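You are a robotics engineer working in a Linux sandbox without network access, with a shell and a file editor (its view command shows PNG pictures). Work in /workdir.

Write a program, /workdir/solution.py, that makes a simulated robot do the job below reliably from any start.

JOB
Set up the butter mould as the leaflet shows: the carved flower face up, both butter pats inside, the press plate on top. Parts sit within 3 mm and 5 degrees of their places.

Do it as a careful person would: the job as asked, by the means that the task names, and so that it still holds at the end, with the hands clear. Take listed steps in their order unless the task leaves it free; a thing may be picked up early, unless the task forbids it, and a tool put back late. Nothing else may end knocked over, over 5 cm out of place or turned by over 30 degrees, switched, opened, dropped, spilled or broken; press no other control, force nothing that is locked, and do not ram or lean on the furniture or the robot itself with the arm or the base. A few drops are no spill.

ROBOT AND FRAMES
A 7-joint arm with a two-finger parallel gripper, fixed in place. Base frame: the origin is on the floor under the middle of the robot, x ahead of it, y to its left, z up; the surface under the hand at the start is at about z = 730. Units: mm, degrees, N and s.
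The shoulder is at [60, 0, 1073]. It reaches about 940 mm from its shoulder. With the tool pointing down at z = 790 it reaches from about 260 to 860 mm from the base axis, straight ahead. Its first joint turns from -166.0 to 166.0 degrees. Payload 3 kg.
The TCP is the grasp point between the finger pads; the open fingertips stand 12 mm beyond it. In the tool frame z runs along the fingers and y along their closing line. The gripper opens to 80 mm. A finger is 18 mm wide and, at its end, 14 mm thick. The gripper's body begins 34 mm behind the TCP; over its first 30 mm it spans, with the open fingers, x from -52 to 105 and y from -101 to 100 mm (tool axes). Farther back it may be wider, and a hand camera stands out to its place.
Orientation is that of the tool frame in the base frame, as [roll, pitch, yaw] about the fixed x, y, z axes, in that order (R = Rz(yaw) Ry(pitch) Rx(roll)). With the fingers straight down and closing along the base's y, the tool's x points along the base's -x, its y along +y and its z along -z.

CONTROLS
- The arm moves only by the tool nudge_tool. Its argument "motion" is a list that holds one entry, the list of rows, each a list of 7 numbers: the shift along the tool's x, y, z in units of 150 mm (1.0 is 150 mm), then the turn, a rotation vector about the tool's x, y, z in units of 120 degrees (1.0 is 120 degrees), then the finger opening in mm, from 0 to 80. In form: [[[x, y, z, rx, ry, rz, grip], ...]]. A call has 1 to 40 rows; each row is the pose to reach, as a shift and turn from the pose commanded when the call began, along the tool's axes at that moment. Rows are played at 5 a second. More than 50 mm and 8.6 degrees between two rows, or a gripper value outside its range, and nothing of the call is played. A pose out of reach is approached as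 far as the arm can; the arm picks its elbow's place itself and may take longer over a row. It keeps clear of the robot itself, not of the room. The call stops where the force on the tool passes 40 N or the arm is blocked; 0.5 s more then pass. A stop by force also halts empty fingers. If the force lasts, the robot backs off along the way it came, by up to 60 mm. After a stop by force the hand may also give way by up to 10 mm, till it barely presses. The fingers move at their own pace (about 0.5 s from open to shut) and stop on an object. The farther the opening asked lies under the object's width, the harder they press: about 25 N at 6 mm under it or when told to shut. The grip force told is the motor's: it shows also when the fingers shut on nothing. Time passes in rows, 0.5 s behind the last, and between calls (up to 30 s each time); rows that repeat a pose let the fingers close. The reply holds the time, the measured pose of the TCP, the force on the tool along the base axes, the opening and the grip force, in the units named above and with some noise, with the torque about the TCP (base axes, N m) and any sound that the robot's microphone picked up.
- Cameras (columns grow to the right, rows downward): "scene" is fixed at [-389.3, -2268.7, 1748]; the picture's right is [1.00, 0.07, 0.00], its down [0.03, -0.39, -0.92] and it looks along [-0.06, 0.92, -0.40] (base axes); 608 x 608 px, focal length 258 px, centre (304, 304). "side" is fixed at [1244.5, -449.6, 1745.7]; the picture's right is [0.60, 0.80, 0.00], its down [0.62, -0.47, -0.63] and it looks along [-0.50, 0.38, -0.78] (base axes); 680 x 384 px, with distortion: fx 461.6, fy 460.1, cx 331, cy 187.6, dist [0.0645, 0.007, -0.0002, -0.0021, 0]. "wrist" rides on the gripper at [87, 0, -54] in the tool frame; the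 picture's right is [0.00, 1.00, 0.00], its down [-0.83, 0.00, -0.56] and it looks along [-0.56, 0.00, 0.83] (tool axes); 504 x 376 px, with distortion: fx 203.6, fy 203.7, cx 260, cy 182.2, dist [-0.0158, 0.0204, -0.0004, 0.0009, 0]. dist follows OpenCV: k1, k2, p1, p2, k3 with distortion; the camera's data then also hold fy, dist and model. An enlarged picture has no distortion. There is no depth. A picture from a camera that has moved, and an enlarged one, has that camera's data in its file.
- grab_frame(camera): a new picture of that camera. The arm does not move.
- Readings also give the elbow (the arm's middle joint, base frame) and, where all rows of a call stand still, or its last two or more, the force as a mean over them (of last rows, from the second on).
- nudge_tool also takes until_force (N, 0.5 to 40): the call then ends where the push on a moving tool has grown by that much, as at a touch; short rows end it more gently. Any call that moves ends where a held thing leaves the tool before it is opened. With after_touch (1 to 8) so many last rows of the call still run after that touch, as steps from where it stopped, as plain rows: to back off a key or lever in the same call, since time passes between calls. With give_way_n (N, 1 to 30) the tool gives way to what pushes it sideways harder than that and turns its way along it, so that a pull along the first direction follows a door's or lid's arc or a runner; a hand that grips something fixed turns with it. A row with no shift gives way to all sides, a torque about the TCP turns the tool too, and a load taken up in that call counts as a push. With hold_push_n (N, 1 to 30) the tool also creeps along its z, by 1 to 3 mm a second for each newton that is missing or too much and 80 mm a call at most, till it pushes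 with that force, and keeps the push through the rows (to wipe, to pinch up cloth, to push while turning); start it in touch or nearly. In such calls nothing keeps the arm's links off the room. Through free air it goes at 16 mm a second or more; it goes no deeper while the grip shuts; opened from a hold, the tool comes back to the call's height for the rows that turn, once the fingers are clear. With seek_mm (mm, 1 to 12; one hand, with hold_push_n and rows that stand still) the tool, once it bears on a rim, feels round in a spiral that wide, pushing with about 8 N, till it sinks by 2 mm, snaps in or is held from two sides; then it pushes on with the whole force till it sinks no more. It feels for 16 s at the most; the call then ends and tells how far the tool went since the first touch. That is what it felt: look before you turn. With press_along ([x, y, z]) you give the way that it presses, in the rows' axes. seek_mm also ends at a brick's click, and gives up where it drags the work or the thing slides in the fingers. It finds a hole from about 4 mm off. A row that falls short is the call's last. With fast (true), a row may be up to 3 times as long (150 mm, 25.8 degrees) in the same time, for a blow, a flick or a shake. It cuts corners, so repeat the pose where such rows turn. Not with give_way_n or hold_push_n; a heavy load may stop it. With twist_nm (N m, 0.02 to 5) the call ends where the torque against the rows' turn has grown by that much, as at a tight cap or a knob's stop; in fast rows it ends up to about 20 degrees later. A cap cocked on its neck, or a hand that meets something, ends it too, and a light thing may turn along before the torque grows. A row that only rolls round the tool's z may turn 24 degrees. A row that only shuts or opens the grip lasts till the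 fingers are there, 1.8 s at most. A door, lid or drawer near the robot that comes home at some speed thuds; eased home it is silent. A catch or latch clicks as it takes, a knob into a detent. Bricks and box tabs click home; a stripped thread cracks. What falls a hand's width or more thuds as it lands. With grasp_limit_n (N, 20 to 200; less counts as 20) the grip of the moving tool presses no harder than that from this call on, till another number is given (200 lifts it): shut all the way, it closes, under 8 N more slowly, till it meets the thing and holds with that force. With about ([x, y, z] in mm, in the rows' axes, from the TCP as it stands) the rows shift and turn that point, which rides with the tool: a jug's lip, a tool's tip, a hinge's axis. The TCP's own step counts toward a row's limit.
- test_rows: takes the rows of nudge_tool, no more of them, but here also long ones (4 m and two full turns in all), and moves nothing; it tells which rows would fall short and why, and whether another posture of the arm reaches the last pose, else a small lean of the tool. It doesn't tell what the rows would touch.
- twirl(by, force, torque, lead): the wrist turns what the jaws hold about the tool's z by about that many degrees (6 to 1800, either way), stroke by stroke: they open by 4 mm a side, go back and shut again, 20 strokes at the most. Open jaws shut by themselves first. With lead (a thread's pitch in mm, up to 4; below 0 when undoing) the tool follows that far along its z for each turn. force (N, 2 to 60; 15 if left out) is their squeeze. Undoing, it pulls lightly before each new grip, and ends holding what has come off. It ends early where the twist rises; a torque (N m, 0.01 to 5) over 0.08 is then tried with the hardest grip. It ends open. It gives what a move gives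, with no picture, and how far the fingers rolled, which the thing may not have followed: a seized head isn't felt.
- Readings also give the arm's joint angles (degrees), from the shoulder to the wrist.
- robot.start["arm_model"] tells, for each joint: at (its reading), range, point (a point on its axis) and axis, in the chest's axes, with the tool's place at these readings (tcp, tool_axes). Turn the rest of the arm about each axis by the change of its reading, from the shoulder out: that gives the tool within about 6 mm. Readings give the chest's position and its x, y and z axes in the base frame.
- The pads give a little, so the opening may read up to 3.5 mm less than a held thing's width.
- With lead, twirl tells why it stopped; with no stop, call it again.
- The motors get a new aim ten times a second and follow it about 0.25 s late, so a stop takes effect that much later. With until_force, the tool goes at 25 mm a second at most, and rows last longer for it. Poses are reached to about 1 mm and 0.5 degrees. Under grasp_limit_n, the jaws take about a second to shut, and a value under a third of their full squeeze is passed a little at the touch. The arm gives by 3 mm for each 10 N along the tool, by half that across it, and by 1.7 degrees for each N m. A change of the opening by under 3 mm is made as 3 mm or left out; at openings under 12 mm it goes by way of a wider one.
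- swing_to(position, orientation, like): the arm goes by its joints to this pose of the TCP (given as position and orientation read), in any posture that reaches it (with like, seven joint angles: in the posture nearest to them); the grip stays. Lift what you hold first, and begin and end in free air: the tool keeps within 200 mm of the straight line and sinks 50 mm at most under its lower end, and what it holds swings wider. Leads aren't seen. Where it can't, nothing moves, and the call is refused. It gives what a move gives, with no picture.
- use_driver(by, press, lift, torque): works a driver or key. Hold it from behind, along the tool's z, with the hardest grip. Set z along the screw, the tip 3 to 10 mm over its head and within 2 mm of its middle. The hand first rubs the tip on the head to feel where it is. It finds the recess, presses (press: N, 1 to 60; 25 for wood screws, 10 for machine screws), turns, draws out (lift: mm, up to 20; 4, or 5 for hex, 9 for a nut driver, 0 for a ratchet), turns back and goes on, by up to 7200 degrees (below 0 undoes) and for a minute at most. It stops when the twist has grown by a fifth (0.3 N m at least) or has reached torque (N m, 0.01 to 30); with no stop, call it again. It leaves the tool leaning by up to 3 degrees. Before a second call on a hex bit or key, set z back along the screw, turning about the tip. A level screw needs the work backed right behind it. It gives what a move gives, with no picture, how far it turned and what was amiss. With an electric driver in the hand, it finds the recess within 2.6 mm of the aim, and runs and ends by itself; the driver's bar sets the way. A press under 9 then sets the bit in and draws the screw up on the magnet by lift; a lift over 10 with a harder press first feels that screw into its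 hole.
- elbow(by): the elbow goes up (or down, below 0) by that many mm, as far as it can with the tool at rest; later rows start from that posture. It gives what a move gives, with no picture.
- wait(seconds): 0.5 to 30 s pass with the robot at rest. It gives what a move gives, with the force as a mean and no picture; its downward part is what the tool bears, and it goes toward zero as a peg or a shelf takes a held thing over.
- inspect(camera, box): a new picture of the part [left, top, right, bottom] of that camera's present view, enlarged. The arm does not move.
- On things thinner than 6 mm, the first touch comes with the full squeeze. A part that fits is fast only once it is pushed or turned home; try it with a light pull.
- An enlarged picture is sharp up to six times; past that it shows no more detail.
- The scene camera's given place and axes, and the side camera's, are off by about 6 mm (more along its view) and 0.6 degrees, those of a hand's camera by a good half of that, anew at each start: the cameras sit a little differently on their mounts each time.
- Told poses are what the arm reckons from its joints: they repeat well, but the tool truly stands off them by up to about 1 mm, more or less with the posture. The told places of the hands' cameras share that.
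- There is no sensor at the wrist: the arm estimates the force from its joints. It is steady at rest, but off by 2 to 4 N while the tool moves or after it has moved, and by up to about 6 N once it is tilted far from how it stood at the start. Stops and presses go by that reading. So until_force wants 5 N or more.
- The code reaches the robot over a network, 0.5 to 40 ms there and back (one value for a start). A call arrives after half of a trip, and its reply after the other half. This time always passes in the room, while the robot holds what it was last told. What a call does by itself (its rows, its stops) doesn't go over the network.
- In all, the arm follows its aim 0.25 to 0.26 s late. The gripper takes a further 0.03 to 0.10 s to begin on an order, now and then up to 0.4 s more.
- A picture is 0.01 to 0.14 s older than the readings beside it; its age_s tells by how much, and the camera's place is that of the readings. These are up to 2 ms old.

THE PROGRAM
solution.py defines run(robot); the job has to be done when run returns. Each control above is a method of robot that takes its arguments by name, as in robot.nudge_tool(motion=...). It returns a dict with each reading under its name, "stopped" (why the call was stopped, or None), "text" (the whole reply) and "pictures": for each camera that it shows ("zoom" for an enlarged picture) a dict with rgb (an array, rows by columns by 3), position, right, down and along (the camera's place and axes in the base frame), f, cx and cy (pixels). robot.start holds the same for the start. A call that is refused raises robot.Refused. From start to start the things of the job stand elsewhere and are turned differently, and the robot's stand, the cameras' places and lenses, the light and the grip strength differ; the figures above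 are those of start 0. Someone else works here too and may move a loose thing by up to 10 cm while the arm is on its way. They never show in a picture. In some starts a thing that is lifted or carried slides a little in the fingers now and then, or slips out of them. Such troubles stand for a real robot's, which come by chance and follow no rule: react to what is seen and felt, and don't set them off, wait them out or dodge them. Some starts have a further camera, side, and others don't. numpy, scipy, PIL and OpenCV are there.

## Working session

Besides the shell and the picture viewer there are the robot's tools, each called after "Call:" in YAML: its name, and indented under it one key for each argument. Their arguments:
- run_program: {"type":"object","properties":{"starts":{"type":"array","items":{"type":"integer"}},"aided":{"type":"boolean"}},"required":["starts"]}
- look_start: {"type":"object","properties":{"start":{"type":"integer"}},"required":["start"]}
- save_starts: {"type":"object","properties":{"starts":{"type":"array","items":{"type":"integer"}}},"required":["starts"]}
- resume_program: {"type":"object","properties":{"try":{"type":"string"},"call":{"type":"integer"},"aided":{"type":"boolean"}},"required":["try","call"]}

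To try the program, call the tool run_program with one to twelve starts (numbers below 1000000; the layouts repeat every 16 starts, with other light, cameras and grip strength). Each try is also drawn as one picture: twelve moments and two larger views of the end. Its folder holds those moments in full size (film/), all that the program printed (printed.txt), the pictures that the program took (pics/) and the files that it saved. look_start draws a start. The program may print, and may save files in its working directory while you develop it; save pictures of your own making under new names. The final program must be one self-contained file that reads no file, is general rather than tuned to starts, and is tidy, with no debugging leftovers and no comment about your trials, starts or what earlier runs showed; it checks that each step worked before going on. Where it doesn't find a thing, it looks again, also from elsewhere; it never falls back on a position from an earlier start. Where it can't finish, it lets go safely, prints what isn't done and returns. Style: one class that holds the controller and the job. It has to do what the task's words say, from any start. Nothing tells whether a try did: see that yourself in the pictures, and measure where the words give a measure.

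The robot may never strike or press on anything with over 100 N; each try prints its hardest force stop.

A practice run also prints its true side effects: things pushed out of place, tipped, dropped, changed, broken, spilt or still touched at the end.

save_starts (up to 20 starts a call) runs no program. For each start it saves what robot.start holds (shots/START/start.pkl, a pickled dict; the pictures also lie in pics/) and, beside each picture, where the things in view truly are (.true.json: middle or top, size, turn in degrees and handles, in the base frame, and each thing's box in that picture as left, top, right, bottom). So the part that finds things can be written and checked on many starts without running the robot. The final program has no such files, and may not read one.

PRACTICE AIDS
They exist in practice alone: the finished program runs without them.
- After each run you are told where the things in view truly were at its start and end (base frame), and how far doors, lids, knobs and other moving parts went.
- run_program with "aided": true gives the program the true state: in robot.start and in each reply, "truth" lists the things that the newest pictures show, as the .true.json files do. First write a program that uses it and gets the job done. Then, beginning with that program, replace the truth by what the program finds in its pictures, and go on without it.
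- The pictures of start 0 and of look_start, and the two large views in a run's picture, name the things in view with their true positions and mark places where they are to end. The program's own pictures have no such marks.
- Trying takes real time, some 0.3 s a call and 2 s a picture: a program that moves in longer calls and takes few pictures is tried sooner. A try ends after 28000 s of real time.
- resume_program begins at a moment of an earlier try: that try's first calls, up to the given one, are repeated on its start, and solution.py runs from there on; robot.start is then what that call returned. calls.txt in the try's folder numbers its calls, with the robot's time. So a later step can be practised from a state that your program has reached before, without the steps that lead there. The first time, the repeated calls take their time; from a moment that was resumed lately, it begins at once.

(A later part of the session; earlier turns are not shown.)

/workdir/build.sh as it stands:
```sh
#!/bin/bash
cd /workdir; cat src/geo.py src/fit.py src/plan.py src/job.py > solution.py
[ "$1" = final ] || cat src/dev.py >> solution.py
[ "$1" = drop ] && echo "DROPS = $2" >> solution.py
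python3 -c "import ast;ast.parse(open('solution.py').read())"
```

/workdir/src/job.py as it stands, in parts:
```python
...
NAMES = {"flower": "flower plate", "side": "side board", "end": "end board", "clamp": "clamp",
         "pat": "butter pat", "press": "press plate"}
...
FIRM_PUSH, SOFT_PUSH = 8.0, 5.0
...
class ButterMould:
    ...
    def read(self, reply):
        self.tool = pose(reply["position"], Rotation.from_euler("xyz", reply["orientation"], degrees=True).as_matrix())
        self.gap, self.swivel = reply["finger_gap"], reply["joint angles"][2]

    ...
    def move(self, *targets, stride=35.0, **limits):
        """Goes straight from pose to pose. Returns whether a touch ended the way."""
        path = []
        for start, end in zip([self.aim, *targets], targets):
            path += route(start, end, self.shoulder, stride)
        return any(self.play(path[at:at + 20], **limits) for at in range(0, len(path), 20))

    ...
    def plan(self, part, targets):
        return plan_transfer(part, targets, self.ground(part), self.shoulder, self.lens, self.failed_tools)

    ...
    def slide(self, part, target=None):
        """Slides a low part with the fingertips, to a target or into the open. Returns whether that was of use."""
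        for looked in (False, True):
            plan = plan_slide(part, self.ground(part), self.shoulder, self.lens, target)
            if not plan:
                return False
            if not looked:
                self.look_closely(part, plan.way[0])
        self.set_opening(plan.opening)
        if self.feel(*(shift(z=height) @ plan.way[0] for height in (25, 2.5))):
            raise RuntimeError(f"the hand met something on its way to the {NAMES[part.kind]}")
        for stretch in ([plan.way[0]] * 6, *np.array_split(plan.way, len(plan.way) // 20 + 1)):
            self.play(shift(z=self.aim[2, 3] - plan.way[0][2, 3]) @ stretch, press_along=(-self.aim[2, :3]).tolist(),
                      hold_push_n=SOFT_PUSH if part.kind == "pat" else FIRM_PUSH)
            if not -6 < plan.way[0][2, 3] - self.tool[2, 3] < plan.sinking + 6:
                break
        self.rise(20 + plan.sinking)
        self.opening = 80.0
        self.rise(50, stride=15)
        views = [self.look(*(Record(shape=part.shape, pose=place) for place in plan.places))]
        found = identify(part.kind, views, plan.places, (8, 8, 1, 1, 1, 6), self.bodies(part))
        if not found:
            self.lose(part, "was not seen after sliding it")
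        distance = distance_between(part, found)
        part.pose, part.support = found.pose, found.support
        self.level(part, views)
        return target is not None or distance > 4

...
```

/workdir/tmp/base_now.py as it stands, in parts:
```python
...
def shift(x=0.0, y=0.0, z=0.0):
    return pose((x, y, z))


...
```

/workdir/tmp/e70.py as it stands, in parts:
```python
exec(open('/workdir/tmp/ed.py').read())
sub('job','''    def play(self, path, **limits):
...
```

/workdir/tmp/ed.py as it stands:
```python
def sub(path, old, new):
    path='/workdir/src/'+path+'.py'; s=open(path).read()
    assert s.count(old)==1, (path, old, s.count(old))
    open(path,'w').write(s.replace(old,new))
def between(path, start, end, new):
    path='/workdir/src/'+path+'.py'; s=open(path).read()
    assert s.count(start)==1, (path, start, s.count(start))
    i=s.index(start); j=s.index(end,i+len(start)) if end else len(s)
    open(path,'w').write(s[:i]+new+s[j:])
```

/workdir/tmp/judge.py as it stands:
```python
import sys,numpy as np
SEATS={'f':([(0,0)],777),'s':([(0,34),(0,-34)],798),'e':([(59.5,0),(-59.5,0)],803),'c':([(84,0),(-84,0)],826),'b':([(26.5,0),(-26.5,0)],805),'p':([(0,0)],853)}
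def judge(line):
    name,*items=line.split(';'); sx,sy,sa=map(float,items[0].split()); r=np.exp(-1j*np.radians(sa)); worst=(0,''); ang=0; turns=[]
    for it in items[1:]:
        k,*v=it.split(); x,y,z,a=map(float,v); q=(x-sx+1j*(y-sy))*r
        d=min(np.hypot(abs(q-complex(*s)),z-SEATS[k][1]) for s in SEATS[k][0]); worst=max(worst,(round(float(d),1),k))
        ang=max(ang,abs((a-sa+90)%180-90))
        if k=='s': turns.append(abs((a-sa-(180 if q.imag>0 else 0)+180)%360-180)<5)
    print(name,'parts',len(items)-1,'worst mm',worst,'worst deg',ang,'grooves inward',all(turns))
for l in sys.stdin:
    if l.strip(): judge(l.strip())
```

```bash
cd /workdir && python3 - <<'EOF'
exec(open('/workdir/tmp/ed.py').read())
sub('job', '''            raise RuntimeError(f"the hand met something on its way to the {NAMES[part.kind]}")
        for stretch in''', '''            raise RuntimeError(f"the hand met something on its way to the {NAMES[part.kind]}")
        if part.kind != "pat":
            self.move(shift(z=-2) @ plan.way[0], stride=1, until_force=SOFT_PUSH)
        for stretch in''')
EOF
./build.sh && grep -n -A3 'if part.kind != "pat":' src/job.py
```

```text
675:        if part.kind != "pat":
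676-            self.move(shift(z=-2) @ plan.way[0], stride=1, until_force=SOFT_PUSH)
677-        for stretch in ([plan.way[0]] * 6, *np.array_split(plan.way, len(plan.way) // 20 + 1)):
678-            self.play(shift(z=self.aim[2, 3] - plan.way[0][2, 3]) @ stretch, press_along=(-self.aim[2, :3]).tolist(),
```

Call:
run_program:
  starts: [4000,4006,4007,4008,4009,4012,4013,4015]

```text
start 4000: the program ran to its end; ended at 872 s after 480 calls; force stops 0; side effects: none; picture: runs/044_start4000/film.png
truly, at the start (base frame, mm): carved flower plate middle [855.0, -140.0, 747.0], turned 170.0 degrees; grooved side board middle [787.0, 295.0, 780.0], turned -90.0 degrees; dark end board middle [685.0, 358.0, 775.0], turned -90.0 degrees; red clamp middle [591.0, -194.0, 756.0], turned 22.0 degrees; butter pat middle [663.0, -246.0, 761.0], turned -107.0 degrees; grooved side board middle [843.0, 295.0, 780.0], turned -90.0 degrees; dark end board middle [685.0, 302.0, 775.0], turned -90.0 degrees; red clamp middle [669.0, -343.0, 761.0], turned -132.0 degrees; butter pat middle [750.0, -144.0, 761.0], turned -141.0 degrees; knobbed press plate middle [824.0, -301.0, 767.0], turned -14.0 degrees
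truly, at the end (base frame, mm): carved flower plate middle [750.0, 41.0, 777.0], turned -90.0 degrees; grooved side board middle [715.0, 41.0, 798.0], turned -90.0 degrees; dark end board middle [749.0, 101.0, 803.0], turned -90.0 degrees; red clamp middle [749.0, 124.0, 826.0], turned 90.0 degrees; butter pat middle [749.0, 15.0, 805.0], turned -90.0 degrees; grooved side board middle [784.0, 41.0, 798.0], turned 90.0 degrees; dark end board middle [749.0, -18.0, 803.0], turned -90.0 degrees; red clamp middle [750.0, -42.0, 826.0], turned -90.0 degrees; knobbed press plate middle [749.0, 43.0, 853.0], turned 90.0 degrees; butter mould sole middle [750.0, 40.0, 758.0], turned -90.0 degrees; blue work board middle [760.0, 40.0, 743.0], turned -90.0 degrees; butter mould leaflet middle [1034.0, 20.0, 863.0], turned -90.0 degrees
Setback: the fingers missed the press plate.
Setback: the press plate does not sit in its place.
The butter mould is set up.
views 152 cpu 147

start 4006: the program ran to its end; ended at 1086 s after 566 calls; force stops 0; side effects: none; picture: runs/044_start4006/film.png
truly, at the start (base frame, mm): carved flower plate middle [728.0, -14.0, 747.0], turned 89.0 degrees; grooved side board middle [687.0, 445.0, 780.0], turned -90.0 degrees; dark end board middle [585.0, 508.0, 775.0], turned -90.0 degrees; red clamp middle [535.0, -107.0, 761.0], turned 117.0 degrees; butter pat middle [568.0, -20.0, 761.0], turned 11.0 degrees; grooved side board middle [743.0, 445.0, 780.0], turned -90.0 degrees; dark end board middle [585.0, 452.0, 775.0], turned -90.0 degrees; red clamp middle [620.0, -142.0, 766.0], turned -2.0 degrees; butter pat middle [655.0, -30.0, 761.0], turned -90.0 degrees; knobbed press plate middle [713.0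, -195.0, 767.0], turned 61.0 degrees; butter mould sole middle [650.0, 190.0, 758.0], turned -90.0 degrees; blue work board middle [660.0, 190.0, 743.0], turned -90.0 degrees
truly, at the end (base frame, mm): carved flower plate middle [650.0, 190.0, 777.0], turned 90.0 degrees; grooved side board middle [616.0, 190.0, 798.0], turned -90.0 degrees; dark end board middle [650.0, 249.0, 803.0], turned -90.0 degrees; red clamp middle [651.0, 107.0, 826.0], turned 90.0 degrees; butter pat middle [650.0, 217.0, 805.0], turned 90.0 degrees; grooved side board middle [685.0, 190.0, 798.0], turned 90.0 degrees; dark end board middle [650.0, 131.0, 803.0], turned -90.0 degrees; red clamp middle [650.0, 273.0, 826.0], turned 90.0 degrees; butter pat middle [651.0, 164.0, 805.0], turned -90.0 degrees; knobbed press plate middle [651.0, 189.0, 853.0], turned 90.0 degrees; butter mould sole middle [650.0, 190.0, 758.0], turned -90.0 degrees; blue work board middle [660.0, 190.0, 743.0], turned -90.0 degrees; butter mould leaflet middle [933.0, 94.0, 863.0], turned -92.0 degrees
truly, parts that move: pink tartlet box right side turns from 90 (shut) to 0 (open) degrees: 0 at the start, 0 to 0 on the way, 0 at the end
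Setback: a side board is out of place.
Setback: the clamp slipped out of the fingers.
The butter mould is set up.
views 169 cpu 277

start 4007: the program ran to its end; ended at 836 s after 466 calls; force stops 0; side effects: none; picture: runs/044_start4007/film.png
truly, at the start (base frame, mm): carved flower plate middle [755.0, -39.0, 747.0], turned -180.0 degrees; grooved side board middle [687.0, 395.0, 780.0], turned -90.0 degrees; dark end board middle [585.0, 458.0, 775.0], turned -90.0 degrees; red clamp middle [510.0, -124.0, 761.0], turned -120.0 degrees; butter pat middle [483.0, -38.0, 751.0], turned -139.0 degrees; grooved side board middle [743.0, 395.0, 780.0], turned -90.0 degrees; dark end board middle [585.0, 402.0, 775.0], turned -90.0 degrees; red clamp middle [578.0, -244.0, 761.0], turned -139.0 degrees; butter pat middle [615.0, -158.0, 761.0], turned -84.0 degrees; knobbed press plate middle [736.0, -222.0, 767.0], turned 171.0 degrees; butter mould sole middle [650.0, 140.0, 758.0], turned -90.0 degrees; blue work board middle [660.0, 140.0, 743.0], turned -90.0 degrees
truly, at the end (base frame, mm): carved flower plate middle [650.0, 140.0, 777.0], turned -90.0 degrees; grooved side board middle [685.0, 140.0, 798.0], turned 90.0 degrees; dark end board middle [650.0, 199.0, 803.0], turned -89.0 degrees; red clamp middle [650.0, 223.0, 826.0], turned -89.0 degrees; butter pat middle [651.0, 114.0, 805.0], turned -90.0 degrees; grooved side board middle [616.0, 140.0, 798.0], turned -90.0 degrees; dark end board middle [650.0, 81.0, 803.0], turned -90.0 degrees; red clamp middle [651.0, 57.0, 826.0], turned -89.0 degrees; butter pat middle [651.0, 166.0, 805.0], turned -90.0 degrees; knobbed press plate middle [651.0, 141.0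, 853.0], turned -89.0 degrees; butter mould sole middle [650.0, 140.0, 758.0], turned -90.0 degrees; blue work board middle [660.0, 140.0, 743.0], turned -90.0 degrees; butter mould leaflet middle [937.0, 135.0, 863.0], turned -90.0 degrees
Setback: the clamp slipped out of the fingers.
The butter mould is set up.
views 143 cpu 148

start 4008: the program ran to its end; ended at 847 s after 488 calls; force stops 0; side effects: none; picture: runs/044_start4008/film.png
truly, at the start (base frame, mm): carved flower plate middle [647.0, 470.0, 747.0], turned -45.0 degrees; grooved side board middle [277.0, 765.0, 780.0], turned -45.0 degrees; dark end board middle [161.0, 738.0, 775.0], turned -45.0 degrees; red clamp middle [608.0, 311.0, 766.0], turned -45.0 degrees; butter pat middle [443.0, 311.0, 751.0], turned 175.0 degrees; grooved side board middle [317.0, 805.0, 780.0], turned -45.0 degrees; dark end board middle [200.0, 698.0, 775.0], turned -45.0 degrees; red clamp middle [662.0, 249.0, 761.0], turned 96.0 degrees; butter pat middle [590.0, 407.0, 761.0], turned -45.0 degrees; knobbed press plate middle [780.0, 407.0, 767.0], turned -74.0 degrees
truly, at the end (base frame, mm): carved flower plate middle [430.0, 560.0, 777.0], turned 135.0 degrees; grooved side board middle [406.0, 535.0, 798.0], turned -45.0 degrees; dark end board middle [388.0, 601.0, 803.0], turned -45.0 degrees; red clamp middle [489.0, 502.0, 826.0], turned -45.0 degrees; butter pat middle [449.0, 542.0, 805.0], turned 134.0 degrees; grooved side board middle [455.0, 584.0, 798.0], turned 135.0 degrees; dark end board middle [472.0, 518.0, 803.0], turned -45.0 degrees; red clamp middle [371.0, 619.0, 826.0], turned 135.0 degrees; butter pat middle [413.0, 579.0, 805.0], turned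 -45.0 degrees; knobbed press plate middle [431.0, 560.0, 853.0], turned -44.0 degrees; butter mould sole middle [431.0, 559.0, 758.0], turned -45.0 degrees; blue work board middle [438.0, 566.0, 743.0], turned -45.0 degrees; butter mould leaflet middle [645.0, 734.0, 863.0], turned -43.0 degrees
Setback: the end board slipped out of the fingers.
Setback: the butter pat does not sit in its place.
The butter mould is set up.
views 152 cpu 127

start 4009: the program ran to its end; ended at 896 s after 512 calls; force stops 0; side effects: none; picture: runs/044_start4009/film.png
truly, at the start (base frame, mm): carved flower plate middle [755.0, -185.0, 747.0], turned 91.0 degrees; grooved side board middle [687.0, 295.0, 780.0], turned -90.0 degrees; dark end board middle [585.0, 358.0, 775.0], turned -90.0 degrees; red clamp middle [485.0, -112.0, 756.0], turned -5.0 degrees; butter pat middle [573.0, -136.0, 761.0], turned 94.0 degrees; grooved side board middle [743.0, 295.0, 780.0], turned -90.0 degrees; dark end board middle [585.0, 302.0, 775.0], turned -90.0 degrees; red clamp middle [600.0, -310.0, 766.0], turned -90.0 degrees; butter pat middle [655.0, -180.0, 761.0], turned -90.0 degrees; knobbed press plate middle [780.0, -338.0, 767.0], turned 150.0 degrees; checked napkin middle [572.0, 597.0, 752.0], its own corners [[527.0, 673.0, 746.0], [492.0, 543.0, 730.0], [648.0, 492.0, 730.0], [658.0, 626.0, 730.0]], 29% lying open; blue work board middle [660.0, 40.0, 743.0], turned -90.0 degrees; butter mould sole middle [650.0, 40.0, 758.0], turned -90.0 degrees
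truly, at the end (base frame, mm): carved flower plate middle [650.0, 40.0, 777.0], turned -90.0 degrees; grooved side board middle [684.0, 41.0, 798.0], turned 90.0 degrees; dark end board middle [649.0, 99.0, 803.0], turned -89.0 degrees; red clamp middle [649.0, -43.0, 826.0], turned 91.0 degrees; butter pat middle [650.0, 14.0, 805.0], turned 90.0 degrees; grooved side board middle [615.0, 40.0, 798.0], turned -90.0 degrees; dark end board middle [649.0, -19.0, 803.0], turned -90.0 degrees; red clamp middle [649.0, 124.0, 826.0], turned -89.0 degrees; butter pat middle [651.0, 66.0, 805.0], turned -90.0 degrees; knobbed press plate middle [649.0, 41.0, 853.0], turned -90.0 degrees; butter mould sole middle [650.0, 40.0, 758.0], turned -90.0 degrees; blue work board middle [660.0, 40.0, 743.0], turned -90.0 degrees; butter mould leaflet middle [926.0, 24.0, 863.0], turned -91.0 degrees
Setback: the side board slipped out of the fingers.
Setback: the press plate slipped out of the fingers.
The butter mould is set up.
views 156 cpu 148

start 4012: the program ran to its end; ended at 759 s after 452 calls; force stops 0; side effects: none; picture: runs/044_start4012/film.png
truly, at the start (base frame, mm): carved flower plate middle [735.0, -109.0, 747.0], turned -104.0 degrees; grooved side board middle [687.0, 345.0, 780.0], turned -90.0 degrees; dark end board middle [585.0, 408.0, 775.0], turned -90.0 degrees; red clamp middle [477.0, -129.0, 756.0], turned 148.0 degrees; butter pat middle [570.0, -130.0, 761.0], turned -90.0 degrees; grooved side board middle [743.0, 345.0, 780.0], turned -90.0 degrees; dark end board middle [585.0, 352.0, 775.0], turned -90.0 degrees; red clamp middle [552.0, -290.0, 756.0], turned -106.0 degrees; butter pat middle [655.0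, -130.0, 761.0], turned -90.0 degrees; knobbed press plate middle [789.0, -282.0, 767.0], turned -115.0 degrees; breakfast tray middle [485.0, -200.0, 580.0], turned -90.0 degrees
truly, at the end (base frame, mm): carved flower plate middle [650.0, 90.0, 777.0], turned -90.0 degrees; grooved side board middle [685.0, 90.0, 798.0], turned 90.0 degrees; dark end board middle [650.0, 149.0, 803.0], turned -90.0 degrees; red clamp middle [650.0, 174.0, 826.0], turned 90.0 degrees; butter pat middle [651.0, 64.0, 805.0], turned -90.0 degrees; grooved side board middle [616.0, 90.0, 798.0], turned -90.0 degrees; dark end board middle [650.0, 31.0, 803.0], turned -90.0 degrees; red clamp middle [651.0, 7.0, 826.0], turned -90.0 degrees; butter pat middle [651.0, 117.0, 805.0], turned -90.0 degrees; knobbed press plate middle [651.0, 90.0, 853.0], turned -90.0 degrees; butter mould sole middle [650.0, 90.0, 758.0], turned -90.0 degrees; blue work board middle [660.0, 90.0, 743.0], turned -90.0 degrees; butter mould leaflet middle [938.0, 61.0, 863.0], turned -89.0 degrees
The butter mould is set up.
views 136 cpu 123

start 4013: the program ran to its end; ended at 792 s after 454 calls; force stops 0; side effects: none; picture: runs/044_start4013/film.png
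truly, at the start (base frame, mm): carved flower plate middle [667.0, -92.0, 747.0], turned 160.0 degrees; grooved side board middle [687.0, 345.0, 780.0], turned -90.0 degrees; dark end board middle [585.0, 408.0, 775.0], turned -90.0 degrees; red clamp middle [508.0, -104.0, 756.0], turned 178.0 degrees; butter pat middle [570.0, -130.0, 761.0], turned -90.0 degrees; grooved side board middle [743.0, 345.0, 780.0], turned -90.0 degrees; dark end board middle [585.0, 352.0, 775.0], turned -90.0 degrees; red clamp middle [609.0, -284.0, 761.0], turned -113.0 degrees; butter pat middle [665.0, -206.0, 761.0], turned -167.0 degrees; knobbed press plate middle [813.0, -289.0, 765.0], turned 167.0 degrees; breakfast tray middle [485.0, -200.0, 580.0], turned -90.0 degrees
truly, at the end (base frame, mm): carved flower plate middle [650.0, 91.0, 777.0], turned -90.0 degrees; grooved side board middle [684.0, 91.0, 798.0], turned 90.0 degrees; dark end board middle [649.0, 150.0, 803.0], turned -90.0 degrees; red clamp middle [649.0, 174.0, 826.0], turned -90.0 degrees; butter pat middle [651.0, 65.0, 805.0], turned -90.0 degrees; grooved side board middle [615.0, 91.0, 798.0], turned -90.0 degrees; dark end board middle [649.0, 32.0, 803.0], turned -90.0 degrees; red clamp middle [649.0, 9.0, 826.0], turned -90.0 degrees; butter pat middle [651.0, 117.0, 805.0], turned -90.0 degrees; knobbed press plate middle [648.0, 92.0, 853.0], turned -90.0 degrees; butter mould sole middle [650.0, 90.0, 758.0], turned -90.0 degrees; blue work board middle [660.0, 90.0, 743.0], turned -90.0 degrees; butter mould leaflet middle [936.0, 76.0, 863.0], turned -90.0 degrees
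Setback: the press plate does not sit in its place.
The butter mould is set up.
views 142 cpu 125

start 4015: the program ran to its end; ended at 782 s after 452 calls; force stops 0; side effects: none; picture: runs/044_start4015/film.png
truly, at the start (base frame, mm): carved flower plate middle [782.0, -38.0, 747.0], turned 107.0 degrees; grooved side board middle [687.0, 395.0, 780.0], turned -90.0 degrees; dark end board middle [585.0, 458.0, 775.0], turned -90.0 degrees; red clamp middle [493.0, -164.0, 756.0], turned 161.0 degrees; butter pat middle [542.0, -59.0, 761.0], turned 81.0 degrees; grooved side board middle [743.0, 395.0, 780.0], turned -90.0 degrees; dark end board middle [585.0, 402.0, 775.0], turned -90.0 degrees; red clamp middle [624.0, -233.0, 766.0], turned -99.0 degrees; butter pat middle [655.0, -80.0, 761.0], turned -90.0 degrees; knobbed press plate middle [750.0, -224.0, 767.0], turned 55.0 degrees; butter mould sole middle [650.0, 140.0, 758.0], turned -90.0 degrees; blue work board middle [660.0, 140.0, 743.0], turned -90.0 degrees
truly, at the end (base frame, mm): carved flower plate middle [650.0, 140.0, 777.0], turned 90.0 degrees; grooved side board middle [684.0, 140.0, 798.0], turned 90.0 degrees; dark end board middle [649.0, 81.0, 803.0], turned -90.0 degrees; red clamp middle [650.0, 57.0, 826.0], turned 90.0 degrees; butter pat middle [651.0, 166.0, 805.0], turned 90.0 degrees; grooved side board middle [616.0, 140.0, 798.0], turned -90.0 degrees; dark end board middle [649.0, 199.0, 803.0], turned -90.0 degrees; red clamp middle [650.0, 223.0, 826.0], turned -90.0 degrees; butter pat middle [651.0, 114.0, 805.0], turned -90.0 degrees; knobbed press plate middle [650.0, 140.0, 853.0], turned 90.0 degrees; butter mould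 sole middle [650.0, 140.0, 758.0], turned -90.0 degrees; blue work board middle [660.0, 140.0, 743.0], turned -90.0 degrees; butter mould leaflet middle [935.0, 120.0, 863.0], turned -90.0 degrees
truly, parts that move: pink tartlet box lid turns from 90 (shut) to 0 (open) degrees: 0 at the start, 0 to 0 on the way, 0 at the end
The butter mould is set up.
views 136 cpu 123
```

```bash
cd /workdir && python3 tmp/judge.py <<'EOF'
4000;750 40 -90;f 750 41 777 -90;s 715 41 798 -90;e 749 101 803 -90;c 749 124 826 90;b 749 15 805 -90;s 784 41 798 90;e 749 -18 803 -90;c 750 -42 826 -90;p 749 43 853 90
4006;650 190 -90;f 650 190 777 90;s 616 190 798 -90;e 650 249 803 -90;c 651 107 826 90;b 650 217 805 90;s 685 190 798 90;e 650 131 803 -90;c 650 273 826 90;b 651 164 805 -90;p 651 189 853 90
4007;650 140 -90;f 650 140 777 -90;s 685 140 798 90;e 650 199 803 -89;c 650 223 826 -89;b 651 114 805 -90;s 616 140 798 -90;e 650 81 803 -90;c 651 57 826 -89;b 651 166 805 -90;p 651 141 853 -89
4008;431 559 -45;f 430 560 777 135;s 406 535 798 -45;e 388 601 803 -45;c 489 502 826 -45;b 449 542 805 134;s 455 584 798 135;e 472 518 803 -45;c 371 619 826 135;b 413 579 805 -45;p 431 560 853 -44
4009;650 40 -90;f 650 40 777 -90;s 684 41 798 90;e 649 99 803 -89;c 649 -43 826 91;b 650 14 805 90;s 615 40 798 -90;e 649 -19 803 -90;c 649 124 826 -89;b 651 66 805 -90;p 649 41 853 -90
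4012;650 90 -90;f 650 90 777 -90;s 685 90 798 90;e 650 149 803 -90;c 650 174 826 90;b 651 64 805 -90;s 616 90 798 -90;e 650 31 803 -90;c 651 7 826 -90;b 651 117 805 -90;p 651 90 853 -90
4013;650 90 -90;f 650 91 777 -90;s 684 91 798 90;e 649 150 803 -90;c 649 174 826 -90;b 651 65 805 -90;s 615 91 798 -90;e 649 32 803 -90;c 649 9 826 -90;b 651 117 805 -90;p 648 92 853 -90
4015;650 140 -90;f 650 140 777 90;s 684 140 798 90;e 649 81 803 -90;c 650 57 826 90;b 651 166 805 90;s 616 140 798 -90;e 649 199 803 -90;c 650 223 826 -90;b 651 114 805 -90;p 650 140 853 90
EOF
grep -n -A75 "^> advance press" runs/044_start4000/log.txt | grep -v "  play .* J=" | cut -c1-200 | grep -v "fit#.* \(mould\|side\) " | tail -60
```

```text
4000 parts 9 worst mm (3.2, 'p') worst deg 0 grooves inward True
4006 parts 10 worst mm (1.4, 'p') worst deg 0 grooves inward True
4007 parts 10 worst mm (1.4, 'p') worst deg 1.0 grooves inward True
4008 parts 10 worst mm (2.8, 'c') worst deg 1.0 grooves inward True
4009 parts 10 worst mm (1.4, 'p') worst deg 1.0 grooves inward True
4012 parts 10 worst mm (1.4, 'c') worst deg 0 grooves inward True
4013 parts 10 worst mm (3.2, 'c') worst deg 0 grooves inward True
4015 parts 10 worst mm (1.1, 'e') worst deg 0 grooves inward True
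869-      fit#352 press v 126..134 [285.27  59.2   -1.1   -0.1    0.29  75.03] d [ 0.16  0.05  0.01 -0.   -0.    0.07] s=0.89 e=0.45 n=632
870-      fit#353 pat v [127, 129, 131] [25.78 -0.9  44.39 -0.53 -0.14  0.3 ] d [-0.72 -0.9   0.39 -0.53 -0.14  0.3 ] s=1.00 e=0.12 n=106
871-< misfit pat [1.08 0.63]
872-      fit#354 pat v [127, 129, 131] [-26.33   1.13  44.41  -0.03   0.07  -0.32] d [ 0.17  1.13  0.41 -0.03  0.07 -0.32] s=0.89 e=0.25 n=108
873-< misfit pat [1.18 0.32]
874-      fit#355 clamp v [127, 129, 131] [-83.95  -0.29  60.55   1.     0.56 179.95] d [-0.05  0.29  0.55  0.36 -0.64 -0.04] s=0.98 e=0.25 n=368
875-< misfit clamp [0.49 0.73]
876-      fit#356 clamp v [127, 129, 131] [  82.73   -0.55   60.5    -0.25   -0.28 -179.83] d [ 1.27  0.55  0.5   0.18 -0.16  0.17] s=0.96 e=0.40 n=360
877-< misfit clamp [1.33 0.3 ]
878-      fit#357 end v [127, 129, 131] [57.43 -1.21 32.17 -1.32  1.77  0.83] d [-2.07 -1.21  2.17 -1.32  1.77  0.83] s=0.89 e=0.43 n=168
879-< misfit end [1.73 2.36]
880-      fit#358 end v [127, 129, 131] [-59.24  -1.3   30.08  -0.1   -0.51   0.28] d [ 0.26 -1.3   0.08 -0.1  -0.51  0.28] s=0.97 e=0.32 n=145
881-< misfit end [1.24 0.59]
882-< survey 
883-   side [  0. -34.  20.  -0.   0.   0.] seat=1 racked=False
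884-   side [  0.  34.  20.   0.  -0. 180.] seat=0 racked=False
885-   end [59.5 -0.  30.  -0.   0.   0. ] seat=0 racked=False
886-   end [-59.5  -0.   30.   -0.    0.    0. ] seat=1 racked=False
887-   pat [26.5  0.  44.  -0.   0.   0. ] seat=0 racked=False
888-   pat [-26.5  -0.   44.   -0.    0.    0. ] seat=1 racked=False
889-   clamp [-84.   0.  60.   0.   0. 180.] seat=1 racked=False
890-   clamp [ 84.   0.  60.   0.   0. 180.] seat=0 racked=False
891-   flower [ -0.   0.  30.   0.  -0. 180.] seat=0 racked=False
892-   press [285.27  59.2   -1.1   -0.1    0.29  75.03] seat=None racked=False
893:> advance press t=774 call=430 cpu=142
894-< plan cost=0.74 grip=[  0.     0.    41.    -1.96  -7.33 -29.96] w=32 open=56.0 rel=44 target=[ -0.   0.  86.   0.   0. 180.]
895-> pick press   t=774 call=430 cpu=142
897-      fit#359 press v [135] [285.36  58.81  -0.37  -0.68  -0.62  74.94] d [-0.36 -0.19  0.73 -0.95 -0.35 -0.09] s=0.94 e=0.12 n=129
898-      fit#360 press v [135] [285.4   58.86  -1.11  -0.1    0.3   74.93] d [ 0.12 -0.17  0.   -0.   -0.   -0.01] s=0.93 e=0.22 n=137
899-< plan cost=0.74 grip=[  0.     0.    41.    -1.96  -7.33 -29.96] w=32 open=56.0 rel=44 target=[ -0.   0.  86.   0.   0. 180.]
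904-< pick gap=31.9 at [ 808.74 -244.22  739.21   -0.     -0.    -15.05]
905-> insert  0 t=808 call=436 cpu=143
908-      fit#361 press v [136] [   1.14   -1.17  130.53    0.85   -0.45 -179.83] d [-0.98  0.64  0.57  0.24  0.25  0.04] s=0.95 e=0.16 n=128
909-      fit#362 press v [136] [   1.19   -1.33  130.91    0.48   -0.68 -179.8 ] d [-1.03  0.8   0.95  0.39  0.01  0.07] s=0.94 e=0.15 n=128
913-< see_work seat [ 0.25  0.07 86.   -0.   -0.   -0.04] grip [  1.02  -0.59  39.92  -2.14  -7.63 -29.98]
915-      fit#366 press v [137] [   0.05   -0.03  117.68    0.2     0.04 -179.94] d [-0.34  0.16  0.05  0.17  0.21 -0.02] s=0.95 e=0.14 n=128
916-      fit#367 press v [137] [   0.11   -0.05  117.68    0.35   -0.06 -179.97] d [-0.4   0.18  0.05  0.24  0.31 -0.04] s=0.95 e=0.14 n=128
920-< see_work seat [ 0.23  0.04 86.    0.    0.    0.02] grip [  1.21  -0.63  39.88  -2.24  -7.89 -29.96]
922-      fit#371 press v [138] [  -0.34    0.57   99.68    0.29    0.8  -179.97] d [ 0.01 -0.4   0.21 -0.5   0.04 -0.01] s=0.98 e=0.15 n=127
923-      fit#372 press v [138] [  -0.38    0.56   99.73    0.13    0.82 -179.94] d [ 0.05 -0.39  0.26 -0.51 -0.06  0.01] s=0.98 e=0.15 n=126
927-< see_work seat [ 0.34  0.08 86.   -0.   -0.   -0.01] grip [  1.17  -0.58  39.67  -1.75  -7.8  -29.98]
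931-      fit#376 press v [139] [  1.52  -0.38  91.83  -1.28  -2.17 179.81] d [-1.33  0.07  1.61 -1.51  0.93 -0.27] s=0.95 e=0.13 n=76
932-      fit#377 press v [139] [   1.62   -2.57   95.34   -2.27   -1.98 -179.29] d [-1.42  2.26  5.11  1.14 -1.34  0.59] s=0.94 e=0.18 n=112
936-< see_work seat [ 0.49  0.22 86.   -0.   -0.   -0.06] grip [  1.89  -1.64  38.07  -0.01  -8.31 -29.84]
937-> lower  0  t=828 call=447 cpu=144
940-< lower True [  1.48  -0.61  88.41  -1.69  -2.24 179.8 ]
941-< insert held at [  1.48  -0.61  88.41  -1.69  -2.24 179.8 ]
942-> let_go  t=831 call=449 cpu=144
947-> check_placed press 0 t=837 call=453 cpu=144
948-> check_mould t=837 call=453 cpu=144
959-      fit#385 press v [141, 143, 145] [ -1.74  -0.76  86.2   -0.01  -0.92 179.97] d [ 0.86  0.33 -0.03 -0.46  0.25  0.03] s=0.96 e=0.16 n=308
960-< misfit press [1.95 0.59]
961-      fit#386 clamp v [141, 143, 145] [-84.26  -0.15  60.4    1.27   0.21 179.73] d [ 0.26  0.15  0.4   0.13 -0.81 -0.27] s=0.98 e=0.20 n=357
962-< misfit clamp [0.28 0.86]
963-      fit#387 clamp v [141, 143, 145] [ 82.76  -0.41  60.41  -0.35   0.07 179.89] d [ 1.24  0.41  0.41  0.04  0.22 -0.11] s=0.93 e=0.39 n=394
964-< misfit clamp [1.42 0.25]
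965-! check_placed: RuntimeError('the press plate does not sit in its place')
966-! advance: RuntimeError('the press plate does not sit in its place')
967-! build: RuntimeError('the press plate does not sit in its place')
968-> build  t=851 call=465 cpu=146
```

```bash
cd /workdir && cat tmp/t57.py; python3 tmp/t57.py 2>&1 | tail -40
```

```text
import re,glob,numpy as np
num=lambda s:np.array([float(x) for x in s.split()])
rows=[]
for f in sorted(glob.glob('/workdir/runs/0[23]*/log.txt')):
    if int(f.split('/')[3][:3])<35: continue
    L=open(f).read().split('\n'); kind=None; seat=low=grip=None; first=None
    for l in L:
        m=re.match(r'> advance (\w+)',l)
        if m: kind=m[1]; low=None
        if kind!='press': continue
        m=re.match(r'< plan cost=\S+ grip=\[(.*?)\]',l)
        if m: grip=num(m[1])
        m=re.match(r'< see_work seat \[(.*?)\]',l)
        if m: seat=num(m[1])
        m=re.match(r'< lower True \[(.*?)\]',l)
        if m: low=num(m[1])
        m=re.match(r'\s+fit#\d+ press v \[\d+, \d+, \d+\] \[(.*?)\]',l)
        if m and low is not None:
            p=num(m[1]); rows.append((f.split('/')[3],np.hypot(*grip[3:5]),grip[5],*seat[:2],*low[:3],*p[:3])); low=None
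for r in rows: print(r[0],' '.join(f'{x:6.1f}' for x in r[1:]))
a=np.array([r[1:] for r in rows]); print(len(a),a.mean(0).round(2),a.std(0).round(2))
035_start100    0.0  120.0    0.1    0.5    0.7   -0.7   86.9   -0.2   -0.1   86.2
035_start101   15.2  -29.8    0.1    0.4   -0.2   -1.0   87.4   -1.5   -1.6   86.8
035_start101    0.0  -90.0   -0.3    0.6   -0.4   -0.1   86.8    0.1    0.3   87.0
035_start102    0.0  -90.0    0.2    0.9   -0.4    0.2   86.7   -0.6    1.1   86.0
035_start103    0.0  -30.0   -0.0    0.3   -0.2   -0.5   86.7   -1.7   -0.6   86.3
035_start104   16.6  -89.4    0.1    0.5    1.2   -0.7   86.4    0.4    0.7   86.1
035_start105    7.5   -0.0   -0.0    0.1    0.7    0.3   85.0    0.1    0.3   86.5
035_start106    0.0  -30.0   -0.3    0.6   -0.2    0.6   86.0   -0.2    0.8   86.4
035_start107    8.3  -89.9   -0.2    0.5   -0.4    0.3   86.2    0.1    1.0   86.4
038_start3012   25.0   88.7    0.1    0.3   -0.6   -0.3   86.5   -0.8    1.1   86.2
038_start3013   15.2  -29.8    0.3    0.3    0.3   -0.8   87.1   -1.1   -1.4   86.3
038_start3018    0.0  -30.0   -0.1   -0.0    0.2   -1.3   86.4   -1.0   -0.7   86.4
12 [ 7.310e+00 -2.502e+01 -0.000e+00  4.100e-01  5.000e-02 -3.300e-01
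  8.650e+01 -5.200e-01  9.000e-02  8.638e+01] [ 8.39 65.52  0.18  0.24  0.54  0.58  0.6   0.65  0.92  0.27]
```

```bash
cd /workdir && for s in 4000 4013 4008; do echo == $s; grep -n "fit#.* \(press\|clamp\) v \[[0-9]*, [0-9]*, [0-9]*\]\|^> advance\|^< lower\|^> make_way\|^> slide" runs/044_start$s/log.txt | cut -c1-125 | tail -24; done; tail -32 runs/044_start4000/log.txt | cut -c1-200 | sed 's/str=.*//'
```

```text
== 4000
589:> advance clamp t=538 call=292 cpu=107
640:< lower True [ 83.12  -0.08  59.84  -0.11   0.23 179.8 ]
658:      fit#266 clamp v [98, 100, 102] [-84.2   -0.23  60.33   0.87   0.47 179.89] d [ 0.2   0.23  0.33  0.3  -0.56 -0.11] 
660:      fit#267 clamp v [98, 100, 102] [ 82.29  -0.38  59.63   1.42   0.43 179.91] d [ 1.41  0.31 -0.84  0.18 -0.91 -0.06] 
666:> advance pat t=619 call=332 cpu=111
715:< lower True [26.66  0.38 70.47 -0.27 -0.17 -0.04]
735:      fit#299 clamp v [109, 111, 113] [-84.24  -0.17  60.29   0.92   0.39 179.89] d [ 0.24  0.17  0.29  0.25 -0.59 -0.1 ]
737:      fit#300 clamp v [109, 111, 113] [  82.62   -0.31   60.25   -0.84   -0.05 -179.94] d [ 1.38  0.31  0.25  0.03 -0.53 
743:> advance pat t=668 call=363 cpu=117
790:< lower True [-26.41   0.05  69.11   0.03  -0.03  -0.2 ]
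812:      fit#333 clamp v [120, 122, 124] [-84.08  -0.23  60.53   1.23   0.48 179.88] d [ 0.08  0.23  0.53  0.31 -0.78 -0.11]
814:      fit#334 clamp v [120, 122, 124] [  82.59   -0.53   60.42   -0.41   -0.3  -179.83] d [ 1.41  0.53  0.42  0.19 -0.26 
820:> advance press t=716 call=396 cpu=121
858:      fit#343 press v [132, 133, 134] [345.09  71.19   0.63  -2.67  -1.07  75.01] d [-1.86 -4.41  1.96 -2.66  0.47 -0.77]
874:      fit#355 clamp v [127, 129, 131] [-83.95  -0.29  60.55   1.     0.56 179.95] d [-0.05  0.29  0.55  0.36 -0.64 -0.04]
876:      fit#356 clamp v [127, 129, 131] [  82.73   -0.55   60.5    -0.25   -0.28 -179.83] d [ 1.27  0.55  0.5   0.18 -0.16 
893:> advance press t=774 call=430 cpu=142
940:< lower True [  1.48  -0.61  88.41  -1.69  -2.24 179.8 ]
959:      fit#385 press v [141, 143, 145] [ -1.74  -0.76  86.2   -0.01  -0.92 179.97] d [ 0.86  0.33 -0.03 -0.46  0.25  0.03]
961:      fit#386 clamp v [141, 143, 145] [-84.26  -0.15  60.4    1.27   0.21 179.73] d [ 0.26  0.15  0.4   0.13 -0.81 -0.27]
963:      fit#387 clamp v [141, 143, 145] [ 82.76  -0.41  60.41  -0.35   0.07 179.89] d [ 1.24  0.41  0.41  0.04  0.22 -0.11]
981:      fit#392 press v [147, 149, 151] [ -1.74  -0.76  86.28  -0.02  -0.9  179.95] d [-0.06 -0.08 -0.12  0.03  0.01 -0.02]
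983:      fit#393 clamp v [147, 149, 151] [-84.13  -0.21  60.71   1.45   0.28 179.72] d [ 0.13  0.21  0.71  0.18 -0.93 -0.27]
985:      fit#394 clamp v [147, 149, 151] [ 82.76  -0.51  60.39  -0.39   0.19 179.8 ] d [ 1.24  0.51  0.39  0.12  0.25 -0.2 ]
== 4013
471:< lower True [-60.25  -0.63  29.58  -0.28   0.07   0.24]
497:> advance clamp t=440 call=256 cpu=100
550:< lower True [ 83.9    0.49  59.25  -0.28  -0.53 179.58]
568:      fit#230 clamp v [87, 89, 91] [ 83.42  -0.53  59.67   1.19   0.35 179.72] d [ 0.6   0.52 -0.51  0.14 -0.75 -0.25] s=
574:> advance clamp t=522 call=295 cpu=105
627:< lower True [-83.43   1.01  59.3    0.24  -0.36 179.18]
645:      fit#259 clamp v [98, 100, 102] [-84.36  -0.32  60.51   1.44   0.5  179.19] d [ 0.66  0.98  0.14  0.19 -0.64 -0.91] 
647:      fit#260 clamp v [98, 100, 102] [  82.29    0.38   59.42   -2.25   -0.28 -179.98] d [ 1.71 -0.38 -0.58  0.18 -1.43  
653:> advance pat t=607 call=336 cpu=110
702:< lower True [26.71  0.21 69.62 -0.05 -0.12  0.06]
722:      fit#292 clamp v [109, 111, 113] [-84.44  -0.25  60.07   1.02   0.2  179.33] d [ 0.44  0.25  0.07  0.13 -0.65 -0.67]
724:      fit#293 clamp v [109, 111, 113] [  82.22    0.48   59.48   -2.29   -0.08 -179.77] d [ 1.78 -0.48 -0.52  0.05 -1.46 
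730:> advance pat t=657 call=370 cpu=116
777:< lower True [-25.92   0.45  69.7   -0.13  -0.36  -0.2 ]
799:      fit#326 clamp v [120, 122, 124] [-84.45  -0.33  60.26   1.5    0.4  179.44] d [ 0.45  0.33  0.26  0.25 -0.95 -0.55]
801:      fit#327 clamp v [120, 122, 124] [  82.37    0.22   60.33   -1.39   -0.15 -179.76] d [ 1.63 -0.22  0.33  0.1  -0.88 
807:> advance press t=707 call=403 cpu=120
854:< lower True [  0.    -1.52  85.23   0.74  -0.17 179.67]
873:      fit#355 press v [131, 133, 135] [ -0.7   -1.96  86.29   0.14  -0.05 179.84] d [ 0.27  1.91 -0.39 -0.11  0.08 -0.15]
875:      fit#356 clamp v [131, 133, 135] [-84.43  -0.81  60.17   1.05   0.48 179.61] d [ 0.43  0.81  0.17  0.3  -0.67 -0.38]
877:      fit#357 clamp v [131, 133, 135] [  82.42   -0.19   59.6    -1.22   -0.21 -179.84] d [ 1.58  0.19 -0.4   0.13 -0.78 
895:      fit#362 press v [137, 139, 141] [ -0.71  -1.86  86.35   0.45   0.1  179.87] d [ 0.1   0.14 -0.03  0.03 -0.15  0.02]
897:      fit#363 clamp v [137, 139, 141] [-84.39  -0.65  60.27   1.06   0.51 179.59] d [ 0.39  0.65  0.27  0.32 -0.68 -0.4 ]
899:      fit#364 clamp v [137, 139, 141] [  82.87   -0.02   59.52    0.29   -0.42 -180.  ] d [ 1.13  0.02 -0.48  0.27  0.18 
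== 4008
475:> advance end t=435 call=244 cpu=98
544:< lower True [-59.89  -0.45  29.31  -0.13   0.18   0.73]
570:> advance clamp t=503 call=287 cpu=102
624:< lower True [ 83.05   0.57  59.2   -0.1   -0.95 179.62]
642:      fit#252 clamp v [97, 99, 101] [  82.16   -1.26   59.71   -2.39   -1.32 -179.95] d [ 2.19  2.09 -0.32  0.79 -1.49  0
648:> advance clamp t=583 call=327 cpu=107
700:< lower True [-83.45   1.55  58.66   0.2   -2.22 179.76]
718:      fit#280 clamp v [108, 110, 112] [ 83.54   0.01  60.37  -2.33   0.53 179.88] d [ 0.46 -0.01  0.37  0.34  1.49 -0.11]
720:      fit#281 clamp v [108, 110, 112] [-85.11  -1.16  61.92   3.34   0.61 179.81] d [ 1.78  1.25  1.49  0.32 -1.86 -0.1 ]
726:> advance pat t=667 call=368 cpu=112
775:< lower True [ -26.41   -0.19   69.31    0.07   -0.15 -179.96]
795:      fit#313 clamp v [119, 121, 123] [  81.41    0.38   59.18   -3.78   -0.33 -179.78] d [ 2.59 -0.38 -0.82  0.21 -2.41 
797:      fit#314 clamp v [119, 121, 123] [-85.43  -0.7   59.9    2.28   0.26 179.7 ] d [ 1.43  0.7  -0.1   0.17 -1.45 -0.29]
823:      fit#324 clamp v [125, 127, 129] [  81.39    0.47   59.77   -3.11    0.47 -179.37] d [ 2.61 -0.47 -0.23 -0.3  -1.99 
825:      fit#325 clamp v [125, 127, 129] [-85.19  -0.84  60.74   2.99   0.36 179.67] d [ 1.19  0.84  0.74  0.23 -1.91 -0.3 ]
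842:> advance pat t=734 call=414 cpu=119
889:< lower True [ 26.92   0.43  69.66  -0.23   0.02 179.73]
911:      fit#359 clamp v [136, 138, 140] [ 81.25   0.11  59.12   4.38   0.86 179.91] d [ 2.75 -0.11 -0.88  0.54 -2.79 -0.04]
913:      fit#360 clamp v [136, 138, 140] [-85.13  -0.9   60.84   3.08   0.35 179.7 ] d [ 1.13  0.9   0.84  0.23 -1.97 -0.28]
919:> advance press t=780 call=446 cpu=124
969:< lower True [   1.01   -0.45   86.95    0.11    0.47 -179.63]
987:      fit#390 press v [147, 149, 151] [   0.03    0.96   85.89   -0.75    1.53 -179.56] d [-0.52 -0.15  0.69 -1.11 -0.36 
989:      fit#391 clamp v [147, 149, 151] [  81.85    1.13   57.99   -3.     -0.23 -179.75] d [ 2.15 -1.13 -2.01  0.15 -1.91 
991:      fit#392 clamp v [147, 149, 151] [-84.91   0.09  60.97   2.82  -0.01 179.94] d [ 0.91 -0.09  0.97 -0.01 -1.8  -0.04]
> survey  t=851 call=465 cpu=146
    play 20 [-16.32 -31.72 291.44] err [ 0.31  0.03 -0.05] gap=80.1 g=0.1 F=[-0.2, -0.7, 0.6] 
    play 4 [-25.52 -35.72 291.89] err [ 0.06 -0.3  -0.47] gap=80.1 g=0.1 F=[-0.5, -2.7, 0.5] 
    play 1 [-25.52 -35.62 291.69] err [ 0.02 -0.21 -0.27] gap=80.1 g=0.0 F=[-0.5, -2.7, 0.6] 
    play 12 [ 10.48 -52.32 291.64] err [ 0.13  0.15 -0.37] gap=80.1 g=0.1 F=[1.4, -1.8, 1.2] 
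    play 1 [ 10.38 -52.32 291.34] err [ 0.1   0.24 -0.07] gap=80.1 g=0.1 F=[1.4, -1.8, 1.2] 
    play 13 [ 28.87 -12.32 290.78] err [ 0.19 -0.31  0.33] gap=80.1 g=0.2 F=[-1.7, -1.4, 1.3] 
    play 1 [ 28.77 -12.42 290.88] err [ 0.06 -0.26  0.23] gap=80.1 g=0.1 F=[-1.7, -1.4, 1.3] 
      fit#388 mould v [147, 149, 151] d [ 0.07  0.06 -0.21  0.09 -0.29  0.01] s=0.89 e=0.47 n=1995
      fit#389 mould v [147] d [-0.04  0.37 -0.73  0.16  0.36  0.05] s=0.91 e=0.55 n=603
      fit#390 mould v [149] d [ 0.03  0.48 -0.25  0.2  -0.23 -0.09] s=0.87 e=0.39 n=716
      fit#391 mould v [151] d [ 0.4  -0.28  0.34 -0.12 -0.05  0.07] s=0.95 e=0.38 n=658
      fit#392 press v [147, 149, 151] [ -1.74  -0.76  86.28  -0.02  -0.9  179.95] d [-0.06 -0.08 -0.12  0.03  0.01 -0.02] s=0.96 e=0.15 n=307
< misfit press [1.95 0.57]
      fit#393 clamp v [147, 149, 151] [-84.13  -0.21  60.71   1.45   0.28 179.72] d [ 0.13  0.21  0.71  0.18 -0.93 -0.27] s=0.98 e=0.21 n=359
< misfit clamp [0.53 0.98]
      fit#394 clamp v [147, 149, 151] [ 82.76  -0.51  60.39  -0.39   0.19 179.8 ] d [ 1.24  0.51  0.39  0.12  0.25 -0.2 ] s=0.92 e=0.39 n=390
< misfit clamp [1.45 0.34]
< survey 
   side [  0. -34.  20.  -0.  -0.  -0.] seat=1 racked=False
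   side [  0.  34.  20.  -0.  -0. 180.] seat=0 racked=False
   end [59.5  0.  30.  -0.  -0.  -0. ] seat=0 racked=False
   end [-59.5   0.   30.   -0.   -0.   -0. ] seat=1 racked=False
   pat [26.5  0.  44.  -0.  -0.  -0. ] seat=0 racked=False
   pat [-26.5   0.   44.   -0.   -0.   -0. ] seat=1 racked=False
   clamp [-84.   0.  60.  -0.   0. 180.] seat=1 racked=False
   clamp [ 84.  -0.  60.  -0.   0. 180.] seat=0 racked=False
   flower [  0.   0.  30.  -0.  -0. 180.] seat=0 racked=False
   press [ -0.  -0.  86.  -0.   0. 180.] seat=0 racked=False
> free_hand t=868 call=478 cpu=147
    play 4 [ 28.74 -12.58 291.06] err [ 0.04 -0.18  0.16] gap=80.1 g=0.0 F=[-1.7, -1.4, 1.4] 
    play 1 [ 28.86 -12.67 295.96] err [0.08 0.   0.21] gap=80.1 g=0.1 F=[0.0, -4.1, 0.5] 
```

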